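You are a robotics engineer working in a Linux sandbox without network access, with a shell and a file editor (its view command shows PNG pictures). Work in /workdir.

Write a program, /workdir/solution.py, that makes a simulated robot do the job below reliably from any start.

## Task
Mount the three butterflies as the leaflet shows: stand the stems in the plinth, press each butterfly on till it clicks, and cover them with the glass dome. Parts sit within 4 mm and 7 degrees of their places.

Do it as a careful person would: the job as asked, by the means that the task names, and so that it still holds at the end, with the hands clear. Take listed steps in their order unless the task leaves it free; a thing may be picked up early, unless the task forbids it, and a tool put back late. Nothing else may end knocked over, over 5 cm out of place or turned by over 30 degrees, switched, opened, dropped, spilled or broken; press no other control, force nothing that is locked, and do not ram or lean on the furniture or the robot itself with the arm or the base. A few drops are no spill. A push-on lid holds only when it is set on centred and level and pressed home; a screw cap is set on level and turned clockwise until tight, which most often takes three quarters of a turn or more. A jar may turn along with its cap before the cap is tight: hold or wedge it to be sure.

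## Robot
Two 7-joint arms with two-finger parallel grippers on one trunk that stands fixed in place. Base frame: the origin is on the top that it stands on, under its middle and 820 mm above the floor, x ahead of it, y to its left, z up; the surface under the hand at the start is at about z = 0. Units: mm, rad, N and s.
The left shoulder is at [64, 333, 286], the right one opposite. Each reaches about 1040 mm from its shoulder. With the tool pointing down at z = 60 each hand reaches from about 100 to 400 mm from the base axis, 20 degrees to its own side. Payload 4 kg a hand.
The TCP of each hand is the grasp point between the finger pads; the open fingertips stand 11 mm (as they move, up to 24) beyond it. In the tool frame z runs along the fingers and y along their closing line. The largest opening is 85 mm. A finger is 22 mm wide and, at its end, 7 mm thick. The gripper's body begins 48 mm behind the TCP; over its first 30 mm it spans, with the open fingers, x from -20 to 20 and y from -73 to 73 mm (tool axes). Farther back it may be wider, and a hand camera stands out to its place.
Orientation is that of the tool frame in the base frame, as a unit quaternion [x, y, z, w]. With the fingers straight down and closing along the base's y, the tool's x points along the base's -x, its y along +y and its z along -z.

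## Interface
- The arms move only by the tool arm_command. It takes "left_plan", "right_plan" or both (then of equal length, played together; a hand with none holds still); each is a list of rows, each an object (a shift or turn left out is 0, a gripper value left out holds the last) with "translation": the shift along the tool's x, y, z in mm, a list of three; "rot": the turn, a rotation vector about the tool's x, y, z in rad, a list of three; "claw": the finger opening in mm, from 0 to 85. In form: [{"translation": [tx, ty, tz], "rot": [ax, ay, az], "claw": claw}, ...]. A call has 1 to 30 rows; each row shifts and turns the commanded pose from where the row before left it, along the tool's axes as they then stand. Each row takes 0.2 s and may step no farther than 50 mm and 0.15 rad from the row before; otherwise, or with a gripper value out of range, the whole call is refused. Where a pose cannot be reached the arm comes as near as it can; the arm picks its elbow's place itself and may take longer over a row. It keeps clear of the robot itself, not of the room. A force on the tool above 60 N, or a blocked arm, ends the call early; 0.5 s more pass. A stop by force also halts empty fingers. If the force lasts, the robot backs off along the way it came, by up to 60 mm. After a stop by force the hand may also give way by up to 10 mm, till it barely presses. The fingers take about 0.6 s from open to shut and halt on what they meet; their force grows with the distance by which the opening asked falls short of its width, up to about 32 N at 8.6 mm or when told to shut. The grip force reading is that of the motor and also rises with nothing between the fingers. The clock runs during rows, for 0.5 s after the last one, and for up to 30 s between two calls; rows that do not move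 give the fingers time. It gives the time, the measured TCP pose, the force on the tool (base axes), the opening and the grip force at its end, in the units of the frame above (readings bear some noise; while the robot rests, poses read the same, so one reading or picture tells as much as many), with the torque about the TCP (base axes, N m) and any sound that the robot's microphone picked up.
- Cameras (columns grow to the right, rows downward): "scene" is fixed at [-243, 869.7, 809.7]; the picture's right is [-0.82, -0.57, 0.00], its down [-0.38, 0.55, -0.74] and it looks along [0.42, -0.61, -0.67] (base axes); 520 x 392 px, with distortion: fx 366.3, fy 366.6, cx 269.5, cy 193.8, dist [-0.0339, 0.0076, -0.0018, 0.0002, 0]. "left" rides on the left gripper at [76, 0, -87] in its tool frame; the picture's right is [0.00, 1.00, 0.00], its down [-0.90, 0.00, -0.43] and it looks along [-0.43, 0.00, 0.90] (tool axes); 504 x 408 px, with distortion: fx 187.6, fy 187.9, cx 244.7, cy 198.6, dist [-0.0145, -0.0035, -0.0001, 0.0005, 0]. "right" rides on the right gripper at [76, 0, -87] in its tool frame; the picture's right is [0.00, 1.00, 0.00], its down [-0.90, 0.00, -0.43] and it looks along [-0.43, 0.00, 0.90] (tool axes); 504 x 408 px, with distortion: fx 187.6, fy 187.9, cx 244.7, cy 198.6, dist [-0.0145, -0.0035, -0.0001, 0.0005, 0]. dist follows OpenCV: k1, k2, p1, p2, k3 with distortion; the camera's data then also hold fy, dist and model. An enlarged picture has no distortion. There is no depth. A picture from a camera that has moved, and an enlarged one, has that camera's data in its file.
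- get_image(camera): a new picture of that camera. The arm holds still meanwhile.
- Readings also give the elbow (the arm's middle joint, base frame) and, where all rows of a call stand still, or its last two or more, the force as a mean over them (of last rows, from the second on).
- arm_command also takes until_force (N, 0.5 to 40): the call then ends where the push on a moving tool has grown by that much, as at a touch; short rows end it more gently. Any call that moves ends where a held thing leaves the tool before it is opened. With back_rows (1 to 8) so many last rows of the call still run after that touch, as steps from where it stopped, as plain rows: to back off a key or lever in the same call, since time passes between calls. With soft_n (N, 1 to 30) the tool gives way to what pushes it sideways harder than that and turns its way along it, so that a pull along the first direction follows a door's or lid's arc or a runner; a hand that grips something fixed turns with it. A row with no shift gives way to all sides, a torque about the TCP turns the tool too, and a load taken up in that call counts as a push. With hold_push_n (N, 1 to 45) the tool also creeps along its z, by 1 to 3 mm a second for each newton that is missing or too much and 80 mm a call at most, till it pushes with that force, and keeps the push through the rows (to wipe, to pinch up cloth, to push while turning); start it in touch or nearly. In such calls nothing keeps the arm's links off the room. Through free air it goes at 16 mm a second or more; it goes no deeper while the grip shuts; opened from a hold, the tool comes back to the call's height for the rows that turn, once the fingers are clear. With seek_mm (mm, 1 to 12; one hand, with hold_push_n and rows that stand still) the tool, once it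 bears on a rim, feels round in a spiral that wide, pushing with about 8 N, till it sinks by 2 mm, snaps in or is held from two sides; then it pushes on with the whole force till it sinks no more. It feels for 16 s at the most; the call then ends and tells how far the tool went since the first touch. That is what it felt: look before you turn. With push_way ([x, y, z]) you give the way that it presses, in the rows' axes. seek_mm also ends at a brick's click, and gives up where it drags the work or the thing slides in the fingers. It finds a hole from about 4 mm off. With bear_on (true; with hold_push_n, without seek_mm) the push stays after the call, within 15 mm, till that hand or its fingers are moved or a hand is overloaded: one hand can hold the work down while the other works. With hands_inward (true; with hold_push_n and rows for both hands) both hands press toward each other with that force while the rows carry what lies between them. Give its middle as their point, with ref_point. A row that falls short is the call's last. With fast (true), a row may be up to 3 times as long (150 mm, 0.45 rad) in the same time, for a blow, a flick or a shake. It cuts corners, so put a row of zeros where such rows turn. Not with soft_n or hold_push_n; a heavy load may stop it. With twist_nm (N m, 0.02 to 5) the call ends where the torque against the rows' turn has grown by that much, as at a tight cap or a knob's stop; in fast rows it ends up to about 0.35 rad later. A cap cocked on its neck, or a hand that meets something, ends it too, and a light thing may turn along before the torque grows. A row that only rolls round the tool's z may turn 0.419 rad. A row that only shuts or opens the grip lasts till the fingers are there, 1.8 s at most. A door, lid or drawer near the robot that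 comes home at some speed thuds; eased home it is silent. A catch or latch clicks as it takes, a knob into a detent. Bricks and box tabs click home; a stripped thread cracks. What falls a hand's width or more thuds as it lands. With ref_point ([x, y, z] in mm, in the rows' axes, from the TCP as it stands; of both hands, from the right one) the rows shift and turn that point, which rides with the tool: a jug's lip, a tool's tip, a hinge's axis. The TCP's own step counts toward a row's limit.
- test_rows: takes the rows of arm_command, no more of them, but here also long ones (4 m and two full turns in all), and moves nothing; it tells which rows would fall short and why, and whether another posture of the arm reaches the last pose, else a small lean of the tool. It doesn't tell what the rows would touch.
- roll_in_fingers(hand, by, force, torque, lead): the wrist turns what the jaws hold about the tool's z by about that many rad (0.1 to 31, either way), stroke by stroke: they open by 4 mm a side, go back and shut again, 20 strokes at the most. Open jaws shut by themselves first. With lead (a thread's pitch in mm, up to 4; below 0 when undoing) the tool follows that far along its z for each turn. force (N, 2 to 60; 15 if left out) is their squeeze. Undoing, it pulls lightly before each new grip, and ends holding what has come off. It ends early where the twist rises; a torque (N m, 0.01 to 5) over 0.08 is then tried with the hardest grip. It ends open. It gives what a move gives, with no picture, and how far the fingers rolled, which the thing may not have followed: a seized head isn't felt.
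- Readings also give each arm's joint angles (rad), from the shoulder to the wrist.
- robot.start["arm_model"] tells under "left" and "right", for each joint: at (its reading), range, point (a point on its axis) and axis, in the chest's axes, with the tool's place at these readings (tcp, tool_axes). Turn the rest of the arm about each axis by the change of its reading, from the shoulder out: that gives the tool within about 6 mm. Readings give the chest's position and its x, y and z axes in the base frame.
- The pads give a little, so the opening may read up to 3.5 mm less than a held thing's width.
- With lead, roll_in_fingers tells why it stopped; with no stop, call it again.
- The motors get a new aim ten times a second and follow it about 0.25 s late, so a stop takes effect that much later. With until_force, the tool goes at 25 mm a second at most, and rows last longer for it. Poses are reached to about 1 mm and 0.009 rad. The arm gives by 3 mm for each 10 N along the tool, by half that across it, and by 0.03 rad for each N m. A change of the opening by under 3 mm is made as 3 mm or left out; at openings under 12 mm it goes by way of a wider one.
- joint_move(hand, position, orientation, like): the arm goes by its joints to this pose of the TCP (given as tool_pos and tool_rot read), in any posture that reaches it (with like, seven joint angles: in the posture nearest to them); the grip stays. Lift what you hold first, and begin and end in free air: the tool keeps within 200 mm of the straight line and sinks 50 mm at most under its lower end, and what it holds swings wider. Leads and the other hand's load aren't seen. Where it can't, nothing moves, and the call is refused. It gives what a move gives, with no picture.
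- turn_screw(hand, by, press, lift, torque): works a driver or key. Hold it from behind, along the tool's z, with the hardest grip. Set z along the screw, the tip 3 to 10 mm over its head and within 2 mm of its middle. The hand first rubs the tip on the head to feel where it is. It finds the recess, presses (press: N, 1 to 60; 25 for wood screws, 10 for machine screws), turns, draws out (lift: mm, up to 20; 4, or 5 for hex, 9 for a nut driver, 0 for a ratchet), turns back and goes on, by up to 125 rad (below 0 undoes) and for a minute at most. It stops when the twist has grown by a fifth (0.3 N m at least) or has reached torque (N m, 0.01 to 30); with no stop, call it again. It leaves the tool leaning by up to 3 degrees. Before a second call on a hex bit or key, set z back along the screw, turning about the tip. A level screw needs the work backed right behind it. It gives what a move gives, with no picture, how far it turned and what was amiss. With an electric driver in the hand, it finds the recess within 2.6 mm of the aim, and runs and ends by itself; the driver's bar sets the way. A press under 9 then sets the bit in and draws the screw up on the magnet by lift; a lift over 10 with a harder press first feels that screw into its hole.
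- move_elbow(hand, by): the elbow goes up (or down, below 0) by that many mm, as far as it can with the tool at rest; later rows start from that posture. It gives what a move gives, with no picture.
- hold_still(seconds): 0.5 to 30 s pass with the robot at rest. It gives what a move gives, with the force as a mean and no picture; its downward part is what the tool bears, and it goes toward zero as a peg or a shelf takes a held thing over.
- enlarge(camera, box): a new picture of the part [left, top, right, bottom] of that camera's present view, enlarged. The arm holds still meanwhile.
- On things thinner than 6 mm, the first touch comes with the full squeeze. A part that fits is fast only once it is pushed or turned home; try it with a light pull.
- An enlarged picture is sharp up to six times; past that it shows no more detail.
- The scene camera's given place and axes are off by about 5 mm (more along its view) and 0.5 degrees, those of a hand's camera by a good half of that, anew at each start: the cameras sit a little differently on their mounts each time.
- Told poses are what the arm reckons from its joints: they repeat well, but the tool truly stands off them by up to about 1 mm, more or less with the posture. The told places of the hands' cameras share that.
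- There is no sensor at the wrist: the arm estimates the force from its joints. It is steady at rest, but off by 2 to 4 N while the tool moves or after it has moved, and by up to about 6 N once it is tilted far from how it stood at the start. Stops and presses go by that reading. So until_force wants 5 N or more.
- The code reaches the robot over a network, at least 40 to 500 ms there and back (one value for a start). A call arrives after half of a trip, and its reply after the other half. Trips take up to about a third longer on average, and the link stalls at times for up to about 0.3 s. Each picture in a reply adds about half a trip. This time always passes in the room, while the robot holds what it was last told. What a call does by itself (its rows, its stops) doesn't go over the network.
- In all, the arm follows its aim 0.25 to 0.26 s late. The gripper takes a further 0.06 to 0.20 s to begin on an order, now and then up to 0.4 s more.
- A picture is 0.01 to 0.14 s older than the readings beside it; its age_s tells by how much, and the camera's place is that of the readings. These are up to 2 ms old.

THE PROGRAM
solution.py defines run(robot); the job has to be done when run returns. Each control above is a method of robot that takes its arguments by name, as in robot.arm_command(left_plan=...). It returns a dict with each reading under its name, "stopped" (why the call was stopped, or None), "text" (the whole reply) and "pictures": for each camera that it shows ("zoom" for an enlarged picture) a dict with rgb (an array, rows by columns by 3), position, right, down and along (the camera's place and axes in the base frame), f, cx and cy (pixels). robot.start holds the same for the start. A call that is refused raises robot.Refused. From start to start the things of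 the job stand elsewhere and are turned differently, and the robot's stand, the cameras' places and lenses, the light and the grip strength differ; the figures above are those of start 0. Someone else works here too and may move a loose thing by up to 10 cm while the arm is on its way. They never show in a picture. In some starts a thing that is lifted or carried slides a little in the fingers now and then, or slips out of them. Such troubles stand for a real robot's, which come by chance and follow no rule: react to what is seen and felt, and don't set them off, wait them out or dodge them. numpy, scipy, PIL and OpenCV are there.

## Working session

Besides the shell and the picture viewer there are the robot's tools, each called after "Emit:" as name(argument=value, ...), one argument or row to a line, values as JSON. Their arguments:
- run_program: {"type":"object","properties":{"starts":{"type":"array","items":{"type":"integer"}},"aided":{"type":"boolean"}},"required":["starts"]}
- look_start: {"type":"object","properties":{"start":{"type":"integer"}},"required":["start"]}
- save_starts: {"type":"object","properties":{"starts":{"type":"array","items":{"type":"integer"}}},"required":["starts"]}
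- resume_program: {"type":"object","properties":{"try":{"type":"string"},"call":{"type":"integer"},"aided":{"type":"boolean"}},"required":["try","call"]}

Start 0 reads:
t: 0.0
left_tool_pos: [451.3, -83.3, 310.6]
left_tool_rot: [0.0, 1.0, 0.001, 0.0]
left_wrist_force: [0.0, 0.0, 0.0]
left_wrist_torque: [0.0, 0.0, 0.0]
left_finger_gap: 85.1
left_grasp_force: 0.1
left_joint angles: [0.885, 0.651, 0.168, 0.923, -0.101, 1.576, 2.391]
left_elbow: [225.8, 134.9, 620.0]
right_tool_pos: [392.0, -445.2, 260.5]
right_tool_rot: [-0.001, 1.0, 0.0, 0.0]
right_wrist_force: [0.0, 0.0, 0.0]
right_wrist_torque: [0.0, 0.0, 0.0]
right_finger_gap: 85.1
right_grasp_force: 0.1
right_joint angles: [0.74, 0.4, 1.468, 1.873, -0.419, 1.253, -2.283]
right_elbow: [193.2, -224.1, 671.0]
chest position: [0.0, 0.1, 285.9]
chest axes: [[1.0, 0.0004, 0.0], [-0.0004, 1.0, 0.0], [0.0, 0.0, 1.0]]
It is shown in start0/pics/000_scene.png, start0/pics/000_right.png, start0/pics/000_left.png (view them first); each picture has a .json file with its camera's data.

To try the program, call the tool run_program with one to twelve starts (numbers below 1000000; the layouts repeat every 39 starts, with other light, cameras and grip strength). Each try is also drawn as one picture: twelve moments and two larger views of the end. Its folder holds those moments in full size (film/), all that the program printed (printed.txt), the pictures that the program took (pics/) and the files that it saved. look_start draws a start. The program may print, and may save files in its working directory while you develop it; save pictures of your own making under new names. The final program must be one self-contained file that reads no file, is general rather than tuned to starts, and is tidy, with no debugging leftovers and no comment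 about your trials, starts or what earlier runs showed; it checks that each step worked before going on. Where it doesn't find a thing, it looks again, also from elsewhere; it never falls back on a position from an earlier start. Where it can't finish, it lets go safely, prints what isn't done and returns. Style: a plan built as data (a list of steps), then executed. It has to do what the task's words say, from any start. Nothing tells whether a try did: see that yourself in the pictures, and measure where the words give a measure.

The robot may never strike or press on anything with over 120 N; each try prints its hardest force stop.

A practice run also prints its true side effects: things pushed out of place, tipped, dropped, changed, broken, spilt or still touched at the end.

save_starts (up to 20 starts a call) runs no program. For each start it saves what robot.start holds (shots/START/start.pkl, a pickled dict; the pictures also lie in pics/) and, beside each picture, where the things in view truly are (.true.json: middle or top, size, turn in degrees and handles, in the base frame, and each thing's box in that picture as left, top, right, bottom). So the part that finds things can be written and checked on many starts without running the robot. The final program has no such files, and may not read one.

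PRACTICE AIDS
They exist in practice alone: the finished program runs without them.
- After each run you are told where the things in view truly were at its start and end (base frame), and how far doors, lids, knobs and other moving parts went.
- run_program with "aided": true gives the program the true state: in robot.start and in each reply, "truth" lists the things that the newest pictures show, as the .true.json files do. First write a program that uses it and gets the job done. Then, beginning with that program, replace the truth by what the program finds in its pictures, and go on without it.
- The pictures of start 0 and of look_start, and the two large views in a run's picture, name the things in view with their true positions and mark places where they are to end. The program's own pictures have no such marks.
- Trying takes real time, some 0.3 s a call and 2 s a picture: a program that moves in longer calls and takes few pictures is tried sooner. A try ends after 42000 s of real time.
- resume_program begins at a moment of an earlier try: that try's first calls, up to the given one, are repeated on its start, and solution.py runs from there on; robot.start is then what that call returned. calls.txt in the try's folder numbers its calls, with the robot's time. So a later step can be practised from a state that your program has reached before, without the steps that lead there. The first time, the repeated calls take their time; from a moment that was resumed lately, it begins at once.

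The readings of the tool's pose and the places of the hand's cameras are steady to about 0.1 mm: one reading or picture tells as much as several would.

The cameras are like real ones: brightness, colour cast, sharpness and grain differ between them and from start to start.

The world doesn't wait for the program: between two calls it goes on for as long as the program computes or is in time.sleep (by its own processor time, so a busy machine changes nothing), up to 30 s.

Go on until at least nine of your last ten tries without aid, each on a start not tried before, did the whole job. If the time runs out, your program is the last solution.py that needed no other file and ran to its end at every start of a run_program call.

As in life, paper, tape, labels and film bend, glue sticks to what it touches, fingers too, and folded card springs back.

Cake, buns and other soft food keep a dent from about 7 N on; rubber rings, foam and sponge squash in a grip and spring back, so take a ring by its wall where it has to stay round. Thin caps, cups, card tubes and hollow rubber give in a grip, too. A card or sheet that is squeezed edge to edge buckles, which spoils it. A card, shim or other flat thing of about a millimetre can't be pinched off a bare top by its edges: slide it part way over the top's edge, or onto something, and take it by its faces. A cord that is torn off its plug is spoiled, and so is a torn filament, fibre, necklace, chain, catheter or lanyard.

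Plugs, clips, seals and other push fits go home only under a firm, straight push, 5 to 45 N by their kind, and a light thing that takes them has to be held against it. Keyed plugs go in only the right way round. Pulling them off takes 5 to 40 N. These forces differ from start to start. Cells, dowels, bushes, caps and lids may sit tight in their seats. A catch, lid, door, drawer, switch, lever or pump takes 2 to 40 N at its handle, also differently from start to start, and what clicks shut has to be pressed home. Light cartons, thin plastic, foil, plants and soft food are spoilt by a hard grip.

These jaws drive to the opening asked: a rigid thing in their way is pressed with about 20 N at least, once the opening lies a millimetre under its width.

```bash
cd /workdir; ls -laR . | head -50; cat start0/pics/*.json; nproc; free -g; python3 -c "import cv2, scipy, numpy; print(cv2.__version__, scipy.__version__, numpy.__version__)"
```

```text
.:
total 16
drwxr-xr-x  4 agent agent 4096 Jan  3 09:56 .
drwxr-xr-x 22 root  root  4096 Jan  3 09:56 ..
drwxr-xr-x  2 agent agent 4096 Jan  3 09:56 pics
drwxr-xr-x  3 agent agent 4096 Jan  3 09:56 start0

./pics:
total 8
drwxr-xr-x 2 agent agent 4096 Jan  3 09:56 .
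drwxr-xr-x 4 agent agent 4096 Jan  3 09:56 ..

./start0:
total 12
drwxr-xr-x 3 agent agent 4096 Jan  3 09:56 .
drwxr-xr-x 4 agent agent 4096 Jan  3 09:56 ..
drwxr-xr-x 2 agent agent 4096 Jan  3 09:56 pics

./start0/pics:
total 1020
drwxr-xr-x 2 agent agent   4096 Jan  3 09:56 .
drwxr-xr-x 3 agent agent   4096 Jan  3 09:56 ..
-rw-r--r-- 1 agent agent    272 Jan  1  1970 000_left.json
-rw-r--r-- 1 agent agent 323344 Jan  1  1970 000_left.png
-rw-r--r-- 1 agent agent    273 Jan  1  1970 000_right.json
-rw-r--r-- 1 agent agent 324070 Jan  1  1970 000_right.png
-rw-r--r-- 1 agent agent    276 Jan  1  1970 000_scene.json
-rw-r--r-- 1 agent agent 370255 Jan  1  1970 000_scene.png
{"position": [375.7, -83.4, 397.8], "right": [-0.0012, 1.0, 0.0007], "down": [0.9032, 0.0008, 0.4291], "along": [0.4291, 0.0012, -0.9032], "f": 187.6, "cx": 244.7, "cy": 198.6, "fy": 187.9, "dist": [-0.0145, -0.0035, -0.0001, 0.0005, 0], "model": "radial", "age_s": 0.105}{"position": [315.3, -444.5, 348.1], "right": [-0.0029, 1.0, -0.0005], "down": [0.9034, 0.0029, 0.4289], "along": [0.4289, 0.0008, -0.9034], "f": 187.6, "cx": 244.7, "cy": 198.6, "fy": 187.9, "dist": [-0.0145, -0.0035, -0.0001, 0.0005, 0], "model": "radial", "age_s": 0.12}{"position": [-243.0, 869.7, 809.7], "right": [-0.8207, -0.5714, 0.0], "down": [-0.3831, 0.5502, -0.7419], "along": [0.4239, -0.6089, -0.6705], "f": 366.3, "cx": 269.5, "cy": 193.8, "fy": 366.6, "dist": [-0.0339, 0.0076, -0.0018, 0.0002, 0], "model": "radial", "age_s": 0.109}2
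               total        used        free      shared  buff/cache   available
Mem:               3           0           3           0           0           3
Swap:              0           0           0
4.12.0 1.16.1 2.3.5
```

View /workdir/start0/pics/000_scene.png

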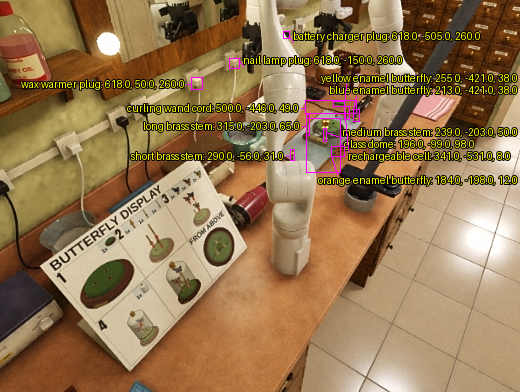

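View /workdir/start0/pics/000_left.png

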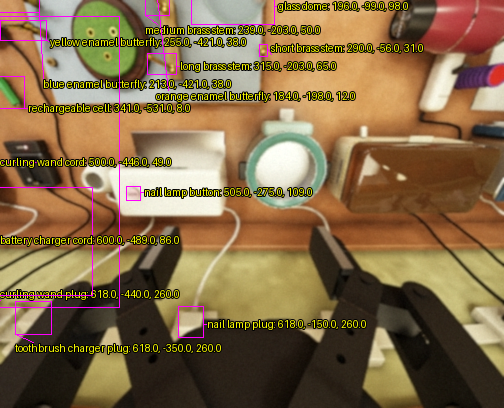

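View /workdir/start0/pics/000_right.png

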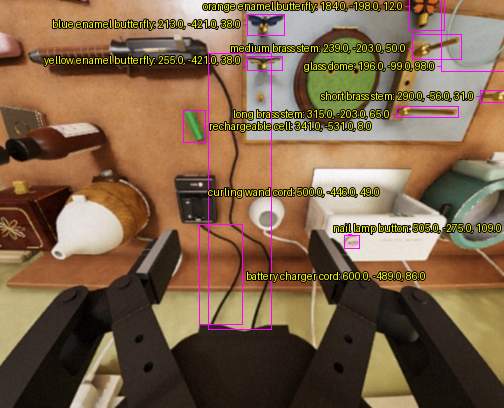

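Emit:
save_starts(
  starts=[0,1,2,3,4,5,6,7,8,9,10,11,12,13,14,15,16,17,18,19],
)

```text
shots/0: start.pkl, pics/000_scene.true.json, pics/000_right.true.json, pics/000_left.true.json
shots/1: start.pkl, pics/000_scene.true.json, pics/000_right.true.json, pics/000_left.true.json
shots/2: start.pkl, pics/000_scene.true.json, pics/000_right.true.json, pics/000_left.true.json
shots/3: start.pkl, pics/000_scene.true.json, pics/000_right.true.json, pics/000_left.true.json
shots/4: start.pkl, pics/000_scene.true.json, pics/000_right.true.json, pics/000_left.true.json
shots/5: start.pkl, pics/000_scene.true.json, pics/000_right.true.json, pics/000_left.true.json
shots/6: start.pkl, pics/000_scene.true.json, pics/000_right.true.json, pics/000_left.true.json
shots/7: start.pkl, pics/000_scene.true.json, pics/000_right.true.json, pics/000_left.true.json
shots/8: start.pkl, pics/000_scene.true.json, pics/000_right.true.json, pics/000_left.true.json
shots/9: start.pkl, pics/000_scene.true.json, pics/000_right.true.json, pics/000_left.true.json
shots/10: start.pkl, pics/000_scene.true.json, pics/000_right.true.json, pics/000_left.true.json
shots/11: start.pkl, pics/000_scene.true.json, pics/000_right.true.json, pics/000_left.true.json
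shots/12: start.pkl, pics/000_scene.true.json, pics/000_right.true.json, pics/000_left.true.json
shots/13: start.pkl, pics/000_scene.true.json, pics/000_right.true.json, pics/000_left.true.json
shots/14: start.pkl, pics/000_scene.true.json, pics/000_right.true.json, pics/000_left.true.json
shots/15: start.pkl, pics/000_scene.true.json, pics/000_right.true.json, pics/000_left.true.json
shots/16: start.pkl, pics/000_scene.true.json, pics/000_right.true.json, pics/000_left.true.json
shots/17: start.pkl, pics/000_scene.true.json, pics/000_right.true.json, pics/000_left.true.json
shots/18: start.pkl, pics/000_scene.true.json, pics/000_right.true.json, pics/000_left.true.json
shots/19: start.pkl, pics/000_scene.true.json, pics/000_right.true.json, pics/000_left.true.json
```

Emit:
look_start(
  start=1,
)

```text
t: 0.0
left_tool_pos: [372.2, -54.0, 282.2]
left_tool_rot: [-0.001, 1.0, -0.001, 0.0]
left_wrist_force: [0.0, 0.0, 0.0]
left_wrist_torque: [0.0, 0.0, 0.0]
left_finger_gap: 85.1
left_grasp_force: 0.0
left_joint angles: [0.88, 0.464, -0.01, 1.332, 0.003, 1.344, 2.251]
left_elbow: [183.9, 188.0, 662.0]
right_tool_pos: [350.6, -520.3, 352.3]
right_tool_rot: [-0.002, 1.0, 0.001, 0.002]
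right_wrist_force: [0.0, 0.0, 0.0]
right_wrist_torque: [0.0, 0.0, 0.0]
right_finger_gap: 85.1
right_grasp_force: 0.0
right_joint angles: [-0.267, 0.079, 0.353, 1.635, -0.03, 1.431, -2.517]
right_elbow: [91.9, -344.9, 705.0]
chest position: [-0.2, -0.0, 285.9]
chest axes: [[1.0, 0.0004, 0.0], [-0.0004, 1.0, 0.0], [0.0, 0.0, 1.0]]
pictures: runs/002_start1/pics/000_scene.png, runs/002_start1/pics/000_right.png, runs/002_start1/pics/000_left.png
```

```bash
cd /workdir; ls shots/0 shots/0/pics; for c in scene left right; do cat shots/0/pics/000_$c.true.json; echo; done; python3 -c "
import pickle
d=pickle.load(open('shots/0/start.pkl','rb'))
for k,v in d.items():
    if k=='pictures':
        for c,p in v.items(): print(c,{a:(b if a!='rgb' else b.shape) for a,b in p.items()})
    else: print(k,v)
"
```

```text
shots/0:
pics
start.pkl

shots/0/pics:
000_left.json
000_left.png
000_left.true.json
000_right.json
000_right.png
000_right.true.json
000_scene.json
000_scene.png
000_scene.true.json
{"time_s": 0.0, "things": [{"name": "long brass stem", "centre": [315.0, -203.0, 65.0], "size": [13.0, 13.0, 105.0], "yaw": -90.0, "tilt": 0, "foot_top_z": [12.0, 117.0], "box": [306, 114, 309, 135]}, {"name": "medium brass stem", "centre": [239.0, -203.0, 50.0], "size": [13.0, 13.0, 75.0], "yaw": -90.0, "tilt": 0, "foot_top_z": [12.0, 87.0], "box": [323, 128, 326, 141]}, {"name": "short brass stem", "centre": [290.0, -56.0, 31.0], "size": [13.0, 13.0, 45.0], "yaw": -31.0, "tilt": 0, "foot_top_z": [8.0, 53.0], "box": [290, 149, 294, 160]}, {"name": "glass dome", "centre": [196.0, -99.0, 98.0], "size": [111.0, 111.0, 179.0], "yaw": -83.0, "tilt": 0, "foot_top_z": [8.0, 187.0], "box": [306, 118, 340, 172]}, {"name": "blue enamel butterfly", "centre": [213.0, -421.0, 38.0], "size": [46.0,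 12.0, 44.0], "yaw": -90.0, "tilt": 0, "foot_top_z": [16.0, 60.0], "box": [353, 109, 359, 121]}, {"name": "orange enamel butterfly", "centre": [184.0, -198.0, 12.0], "size": [46.0, 12.0, 44.0], "yaw": -92.0, "tilt": 104, "foot_top_z": [0.0, 23.0], "box": [331, 146, 344, 156]}, {"name": "yellow enamel butterfly", "centre": [255.0, -421.0, 38.0], "size": [46.0, 12.0, 44.0], "yaw": -90.0, "tilt": 0, "foot_top_z": [16.0, 60.0], "box": [344, 106, 349, 119]}, {"name": "nail lamp plug", "centre": [618.0, -150.0, 260.0], "size": [26.0, 22.0, 28.0], "yaw": -90.0, "tilt": 90, "foot_top_z": [249.0, 271.0], "box": [229, 58, 239, 68]}, {"name": "wax warmer plug", "centre": [618.0, 50.0, 260.0], "size": [26.0, 22.0, 28.0], "yaw": -90.0, "tilt": 90, "foot_top_z": [249.0, 271.0], "box": [191, 77, 202, 89]}, {"name": "curling wand plug", "centre": [618.0, -440.0, 260.0], "size": [26.0, 22.0, 28.0], "yaw": -90.0, "tilt": 90, "foot_top_z": [249.0, 271.0]}, {"name": "battery charger plug", "centre": [618.0, -505.0, 260.0], "size": [26.0, 22.0, 28.0], "yaw": -90.0, "tilt": 90, "foot_top_z": [249.0, 271.0], "box": [283, 31, 289, 38]}, {"name": "curling wand cord", "centre": [500.0, -446.0, 49.0], "corners": [[240.0, -497.0, 14.0], [240.0, -497.0, 14.0], [614.0, -440.0, 227.0], [617.0, -391.0, 46.0]], "top_z": 240.0, "box": [305, 100, 356, 113]}, {"name": "toothbrush charger plug", "centre": [618.0, -350.0, 260.0], "size": [26.0, 22.0, 28.0], "yaw": -90.0, "tilt": 90, "foot_top_z": [249.0, 271.0]}, {"name": "nail lamp button", "centre": [505.0, -275.0, 109.0], "handles": [[505.0, -275.0, 112.0]], "moves": "slides", "axis": [0.0, 0.0, -1.0], "now": -0.0, "shut_open": [0.0, 3.0]}, {"name": "rechargeable cell", "centre": [341.0, -531.0, 8.0], "size": [17.0, 50.0, 17.0], "yaw": -70.0, "tilt": 9, "foot_top_z":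 [-1.0, 18.0], "box": [333, 101, 344, 106]}, {"name": "battery charger cord", "centre": [600.0, -489.0, 86.0], "corners": [[530.0, -540.0, 8.0], [536.0, -543.0, 8.0], [619.0, -471.0, 104.0], [614.0, -454.0, 39.0]], "top_z": 240.0}]}
{"time_s": 0.0, "things": [{"name": "long brass stem", "centre": [315.0, -203.0, 65.0], "size": [13.0, 13.0, 105.0], "yaw": -90.0, "tilt": 0, "foot_top_z": [12.0, 117.0], "box": [147, 53, 176, 74]}, {"name": "medium brass stem", "centre": [239.0, -203.0, 50.0], "size": [13.0, 13.0, 75.0], "yaw": -90.0, "tilt": 0, "foot_top_z": [12.0, 87.0], "box": [145, -14, 169, 15]}, {"name": "short brass stem", "centre": [290.0, -56.0, 31.0], "size": [13.0, 13.0, 45.0], "yaw": -31.0, "tilt": 0, "foot_top_z": [8.0, 53.0], "box": [259, 44, 267, 56]}, {"name": "glass dome", "centre": [196.0, -99.0, 98.0], "size": [111.0, 111.0, 179.0], "yaw": -83.0, "tilt": 0, "foot_top_z": [8.0, 187.0], "box": [191, -34, 274, 24]}, {"name": "blue enamel butterfly", "centre": [213.0, -421.0, 38.0], "size": [46.0, 12.0, 44.0], "yaw": -90.0, "tilt": 0, "foot_top_z": [16.0, 60.0], "box": [-11, -17, 39, 12]}, {"name": "orange enamel butterfly", "centre": [184.0, -198.0, 12.0], "size": [46.0, 12.0, 44.0], "yaw": -92.0, "tilt": 104, "foot_top_z": [0.0, 23.0], "box": [156, -33, 180, -10]}, {"name": "yellow enamel butterfly", "centre": [255.0, -421.0, 38.0], "size": [46.0, 12.0, 44.0], "yaw": -90.0, "tilt": 0, "foot_top_z": [16.0, 60.0], "box": [0, 20, 46, 40]}, {"name": "nail lamp plug", "centre": [618.0, -150.0, 260.0], "size": [26.0, 22.0, 28.0], "yaw": -90.0, "tilt": 90, "foot_top_z": [249.0, 271.0], "box": [178, 306, 203, 337]}, {"name": "wax warmer plug", "centre": [618.0, 50.0, 260.0], "size": [26.0, 22.0, 28.0], "yaw": -90.0, "tilt": 90, "foot_top_z": [249.0, 271.0]}, {"name":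 "curling wand plug", "centre": [618.0, -440.0, 260.0], "size": [26.0, 22.0, 28.0], "yaw": -90.0, "tilt": 90, "foot_top_z": [249.0, 271.0], "box": [-30, 298, -3, 333]}, {"name": "battery charger plug", "centre": [618.0, -505.0, 260.0], "size": [26.0, 22.0, 28.0], "yaw": -90.0, "tilt": 90, "foot_top_z": [249.0, 271.0]}, {"name": "curling wand cord", "centre": [500.0, -446.0, 49.0], "corners": [[240.0, -497.0, 14.0], [240.0, -497.0, 14.0], [614.0, -440.0, 227.0], [617.0, -391.0, 46.0]], "top_z": 240.0, "box": [-9, 16, 119, 307]}, {"name": "toothbrush charger plug", "centre": [618.0, -350.0, 260.0], "size": [26.0, 22.0, 28.0], "yaw": -90.0, "tilt": 90, "foot_top_z": [249.0, 271.0], "box": [15, 301, 51, 334]}, {"name": "nail lamp button", "centre": [505.0, -275.0, 109.0], "handles": [[505.0, -275.0, 112.0]], "moves": "slides", "axis": [0.0, 0.0, -1.0], "now": -0.0, "shut_open": [0.0, 3.0], "box": [126, 186, 140, 200]}, {"name": "rechargeable cell", "centre": [341.0, -531.0, 8.0], "size": [17.0, 50.0, 17.0], "yaw": -70.0, "tilt": 9, "foot_top_z": [-1.0, 18.0], "box": [-8, 76, 24, 108]}, {"name": "battery charger cord", "centre": [600.0, -489.0, 86.0], "corners": [[530.0, -540.0, 8.0], [536.0, -543.0, 8.0], [619.0, -471.0, 104.0], [614.0, -454.0, 39.0]], "top_z": 240.0, "box": [-33, 187, 92, 295]}]}
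{"time_s": 0.0, "things": [{"name": "long brass stem", "centre": [315.0, -203.0, 65.0], "size": [13.0, 13.0, 105.0], "yaw": -90.0, "tilt": 0, "foot_top_z": [12.0, 117.0], "box": [396, 106, 458, 117]}, {"name": "medium brass stem", "centre": [239.0, -203.0, 50.0], "size": [13.0, 13.0, 75.0], "yaw": -90.0, "tilt": 0, "foot_top_z": [12.0, 87.0], "box": [412, 34, 461, 59]}, {"name": "short brass stem", "centre": [290.0, -56.0, 31.0], "size": [13.0, 13.0, 45.0], "yaw": -31.0, "tilt": 0, "foot_top_z": [8.0, 53.0], "box": [480, 90, 515, 102]}, {"name": "glass dome", "centre": [196.0, -99.0, 98.0], "size": [111.0, 111.0, 179.0], "yaw": -83.0, "tilt": 0, "foot_top_z": [8.0, 187.0], "box": [441, -25, 519, 71]}, {"name": "blue enamel butterfly", "centre": [213.0, -421.0, 38.0], "size": [46.0, 12.0, 44.0], "yaw": -90.0, "tilt": 0, "foot_top_z": [16.0, 60.0], "box": [247, 14, 284, 35]}, {"name": "orange enamel butterfly", "centre": [184.0, -198.0, 12.0], "size": [46.0, 12.0, 44.0], "yaw": -92.0, "tilt": 104, "foot_top_z": [0.0, 23.0], "box": [409, -11, 444, 30]}, {"name": "yellow enamel butterfly", "centre": [255.0, -421.0, 38.0], "size": [46.0, 12.0, 44.0], "yaw": -90.0, "tilt": 0, "foot_top_z": [16.0, 60.0], "box": [247, 56, 282, 70]}, {"name": "nail lamp plug", "centre": [618.0, -150.0, 260.0], "size": [26.0, 22.0, 28.0], "yaw": -90.0, "tilt": 90, "foot_top_z": [249.0, 271.0]}, {"name": "wax warmer plug", "centre": [618.0, 50.0, 260.0], "size": [26.0, 22.0, 28.0], "yaw": -90.0, "tilt": 90, "foot_top_z": [249.0, 271.0]}, {"name": "curling wand plug", "centre": [618.0, -440.0, 260.0], "size": [26.0, 22.0, 28.0], "yaw": -90.0, "tilt": 90, "foot_top_z": [249.0, 271.0]}, {"name": "battery charger plug", "centre": [618.0, -505.0, 260.0], "size": [26.0, 22.0, 28.0], "yaw": -90.0, "tilt":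 90, "foot_top_z": [249.0, 271.0]}, {"name": "curling wand cord", "centre": [500.0, -446.0, 49.0], "corners": [[240.0, -497.0, 14.0], [240.0, -497.0, 14.0], [614.0, -440.0, 227.0], [617.0, -391.0, 46.0]], "top_z": 240.0, "box": [208, 53, 271, 329]}, {"name": "toothbrush charger plug", "centre": [618.0, -350.0, 260.0], "size": [26.0, 22.0, 28.0], "yaw": -90.0, "tilt": 90, "foot_top_z": [249.0, 271.0]}, {"name": "nail lamp button", "centre": [505.0, -275.0, 109.0], "handles": [[505.0, -275.0, 112.0]], "moves": "slides", "axis": [0.0, 0.0, -1.0], "now": -0.0, "shut_open": [0.0, 3.0], "box": [344, 235, 359, 248]}, {"name": "rechargeable cell", "centre": [341.0, -531.0, 8.0], "size": [17.0, 50.0, 17.0], "yaw": -70.0, "tilt": 9, "foot_top_z": [-1.0, 18.0], "box": [183, 110, 205, 142]}, {"name": "battery charger cord", "centre": [600.0, -489.0, 86.0], "corners": [[530.0, -540.0, 8.0], [536.0, -543.0, 8.0], [619.0, -471.0, 104.0], [614.0, -454.0, 39.0]], "top_z": 240.0, "box": [199, 224, 242, 324]}]}
stopped None
text t: 0.0
left_tool_pos: [451.3, -83.3, 310.6]
left_tool_rot: [0.0, 1.0, 0.001, 0.0]
left_wrist_force: [0.0, 0.0, 0.0]
left_wrist_torque: [0.0, 0.0, 0.0]
left_finger_gap: 85.1
left_grasp_force: 0.1
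left_joint angles: [0.885, 0.651, 0.168, 0.923, -0.101, 1.576, 2.391]
left_elbow: [225.8, 134.9, 620.0]
right_tool_pos: [392.0, -445.2, 260.5]
right_tool_rot: [-0.001, 1.0, 0.0, 0.0]
right_wrist_force: [0.0, 0.0, 0.0]
right_wrist_torque: [0.0, 0.0, 0.0]
right_finger_gap: 85.1
right_grasp_force: 0.1
right_joint angles: [0.74, 0.4, 1.468, 1.873, -0.419, 1.253, -2.283]
right_elbow: [193.2, -224.1, 671.0]
chest position: [0.0, 0.1, 285.9]
chest axes: [[1.0, 0.0004, 0.0], [-0.0004, 1.0, 0.0], [0.0, 0.0, 1.0]]
t 0.0
left_tool_pos [451.3, -83.3, 310.6]
left_tool_rot [0.0, 1.0, 0.001, 0.0]
left_wrist_force [0.0, 0.0, 0.0]
left_wrist_torque [0.0, 0.0, 0.0]
left_finger_gap 85.1
left_grasp_force 0.1
left_joint angles [0.885, 0.651, 0.168, 0.923, -0.101, 1.576, 2.391]
left_elbow [225.8, 134.9, 620.0]
right_tool_pos [392.0, -445.2, 260.5]
right_tool_rot [-0.001, 1.0, 0.0, 0.0]
right_wrist_force [0.0, 0.0, 0.0]
right_wrist_torque [0.0, 0.0, 0.0]
right_finger_gap 85.1
right_grasp_force 0.1
right_joint angles [0.74, 0.4, 1.468, 1.873, -0.419, 1.253, -2.283]
right_elbow [193.2, -224.1, 671.0]
chest position [0.0, 0.1, 285.9]
chest axes [[1.0, 0.0004, 0.0], [-0.0004, 1.0, 0.0], [0.0, 0.0, 1.0]]
scene {'position': array([-243. ,  869.7,  809.7]), 'right': array([-0.8207, -0.5714,  0.    ]), 'down': array([-0.3831,  0.5502, -0.7419]), 'along': array([ 0.4239, -0.6089, -0.6705]), 'f': 366.3, 'cx': 269.5, 'cy': 193.8, 'fy': 366.6, 'dist': array([-0.0339,  0.0076, -0.0018,  0.0002,  0.    ]), 'model': 'radial', 'age_s': 0.109, 'rgb': (392, 520, 3)}
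right {'position': array([ 315.3, -444.5,  348.1]), 'right': array([-2.9e-03,  1.0e+00, -5.0e-04]), 'down': array([0.9034, 0.0029, 0.4289]), 'along': array([ 4.289e-01,  8.000e-04, -9.034e-01]), 'f': 187.6, 'cx': 244.7, 'cy': 198.6, 'fy': 187.9, 'dist': array([-0.0145, -0.0035, -0.0001,  0.0005,  0.    ]), 'model': 'radial', 'age_s': 0.12, 'rgb': (408, 504, 3)}
left {'position': array([375.7, -83.4, 397.8]), 'right': array([-1.2e-03,  1.0e+00,  7.0e-04]), 'down': array([9.032e-01, 8.000e-04, 4.291e-01]), 'along': array([ 0.4291,  0.0012, -0.9032]), 'f': 187.6, 'cx': 244.7, 'cy': 198.6, 'fy': 187.9, 'dist': array([-0.0145, -0.0035, -0.0001,  0.0005,  0.    ]), 'model': 'radial', 'age_s': 0.105, 'rgb': (408, 504, 3)}
arm_model {'left': {'at': [0.88488, 0.65136, 0.16842, 0.92328, -0.10105, 1.57516, 2.3911], 'range': [[-3.05433, 3.05433], [-2.19911, 2.19911], [-3.05433, 3.05433], [0.03491, 2.53073], [-3.05433, 3.05433], [-2.04204, 2.04204], [-3.05433, 3.05433]], 'point': [[60.0, 330.0, -128.3], [64.2, 333.4, 0.0], [149.9, 238.7, 167.3], [226.3, 135.4, 334.0], [374.4, -11.5, 334.0], [451.7, -83.9, 334.3], [451.5, -83.8, 166.9]], 'axis': [[0.0, 0.0, -1.0], [0.7739, 0.6333, 0.0], [0.384, -0.4692, 0.7953], [0.6785, 0.7275, 0.1016], [0.7311, -0.6823, 0.0031], [0.6823, 0.7311, 0.0006], [-0.0005, 0.0013, -1.0]], 'slides': [False, False, False, False, False, False, False], 'tcp': [451.4, -83.6, 24.8], 'tool_axes': [[-1.0, 0.0004, 0.0005], [0.0004, 1.0, 0.0013], [-0.0005, 0.0013, -1.0]]}, 'right': {'at': [0.73915, 0.39933, 1.46712, 1.87344, -0.4187, 1.25297, -2.28237], 'range': [[-3.05433, 3.05433], [-2.19911, 2.19911], [-3.05433, 3.05433], [0.03491, 2.53073], [-3.05433, 3.05433], [-2.04204, 2.04204], [-3.05433, 3.05433]], 'point': [[60.0, -330.0, -128.3], [63.6, -334.0, 0.0], [128.4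, -283.6, 193.9], [192.7, -224.1, 385.2], [326.0, -369.4, 317.5], [392.0, -445.4, 284.4], [392.0, -445.3, 116.9]], 'axis': [[0.0, 0.0, 1.0], [-0.6737, 0.739, 0.0], [-0.2873, -0.2619, -0.9213], [0.6076, 0.6938, -0.3867], [-0.6212, 0.7184, 0.313], [0.7563, 0.6542, -0.0006], [0.0007, 0.0, 1.0]], 'slides': [False, False, False, False, False, False, False], 'tcp': [391.9, -445.3, -25.1], 'tool_axes': [[-1.0, -0.0016, 0.0007], [-0.0016, 1.0, 0.0], [-0.0007, 0.0, -1.0]]}}
```

View /workdir/runs/002_start1/pics/000_scene.png

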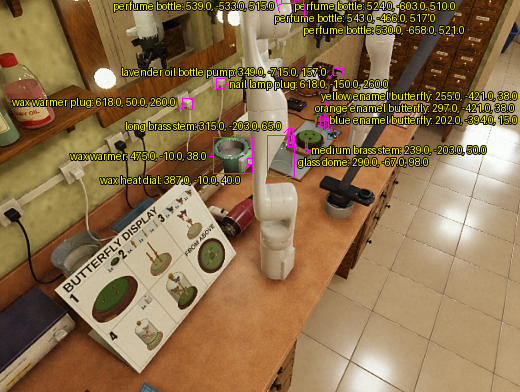

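Emit:
save_starts(
  starts=[20,21,22,23,24,25,26,27,28,29,30,31,32,33,34,35,36,37,38,39],
)

```text
shots/20: start.pkl, pics/000_scene.true.json, pics/000_right.true.json, pics/000_left.true.json
shots/21: start.pkl, pics/000_scene.true.json, pics/000_right.true.json, pics/000_left.true.json
shots/22: start.pkl, pics/000_scene.true.json, pics/000_right.true.json, pics/000_left.true.json
shots/23: start.pkl, pics/000_scene.true.json, pics/000_right.true.json, pics/000_left.true.json
shots/24: start.pkl, pics/000_scene.true.json, pics/000_right.true.json, pics/000_left.true.json
shots/25: start.pkl, pics/000_scene.true.json, pics/000_right.true.json, pics/000_left.true.json
shots/26: start.pkl, pics/000_scene.true.json, pics/000_right.true.json, pics/000_left.true.json
shots/27: start.pkl, pics/000_scene.true.json, pics/000_right.true.json, pics/000_left.true.json
shots/28: start.pkl, pics/000_scene.true.json, pics/000_right.true.json, pics/000_left.true.json
shots/29: start.pkl, pics/000_scene.true.json, pics/000_right.true.json, pics/000_left.true.json
shots/30: start.pkl, pics/000_scene.true.json, pics/000_right.true.json, pics/000_left.true.json
shots/31: start.pkl, pics/000_scene.true.json, pics/000_right.true.json, pics/000_left.true.json
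shots/32: start.pkl, pics/000_scene.true.json, pics/000_right.true.json, pics/000_left.true.json
shots/33: start.pkl, pics/000_scene.true.json, pics/000_right.true.json, pics/000_left.true.json
shots/34: start.pkl, pics/000_scene.true.json, pics/000_right.true.json, pics/000_left.true.json
shots/35: start.pkl, pics/000_scene.true.json, pics/000_right.true.json, pics/000_left.true.json
shots/36: start.pkl, pics/000_scene.true.json, pics/000_right.true.json, pics/000_left.true.json
shots/37: start.pkl, pics/000_scene.true.json, pics/000_right.true.json, pics/000_left.true.json
shots/38: start.pkl, pics/000_scene.true.json, pics/000_right.true.json, pics/000_left.true.json
shots/39: start.pkl, pics/000_scene.true.json, pics/000_right.true.json, pics/000_left.true.json
```

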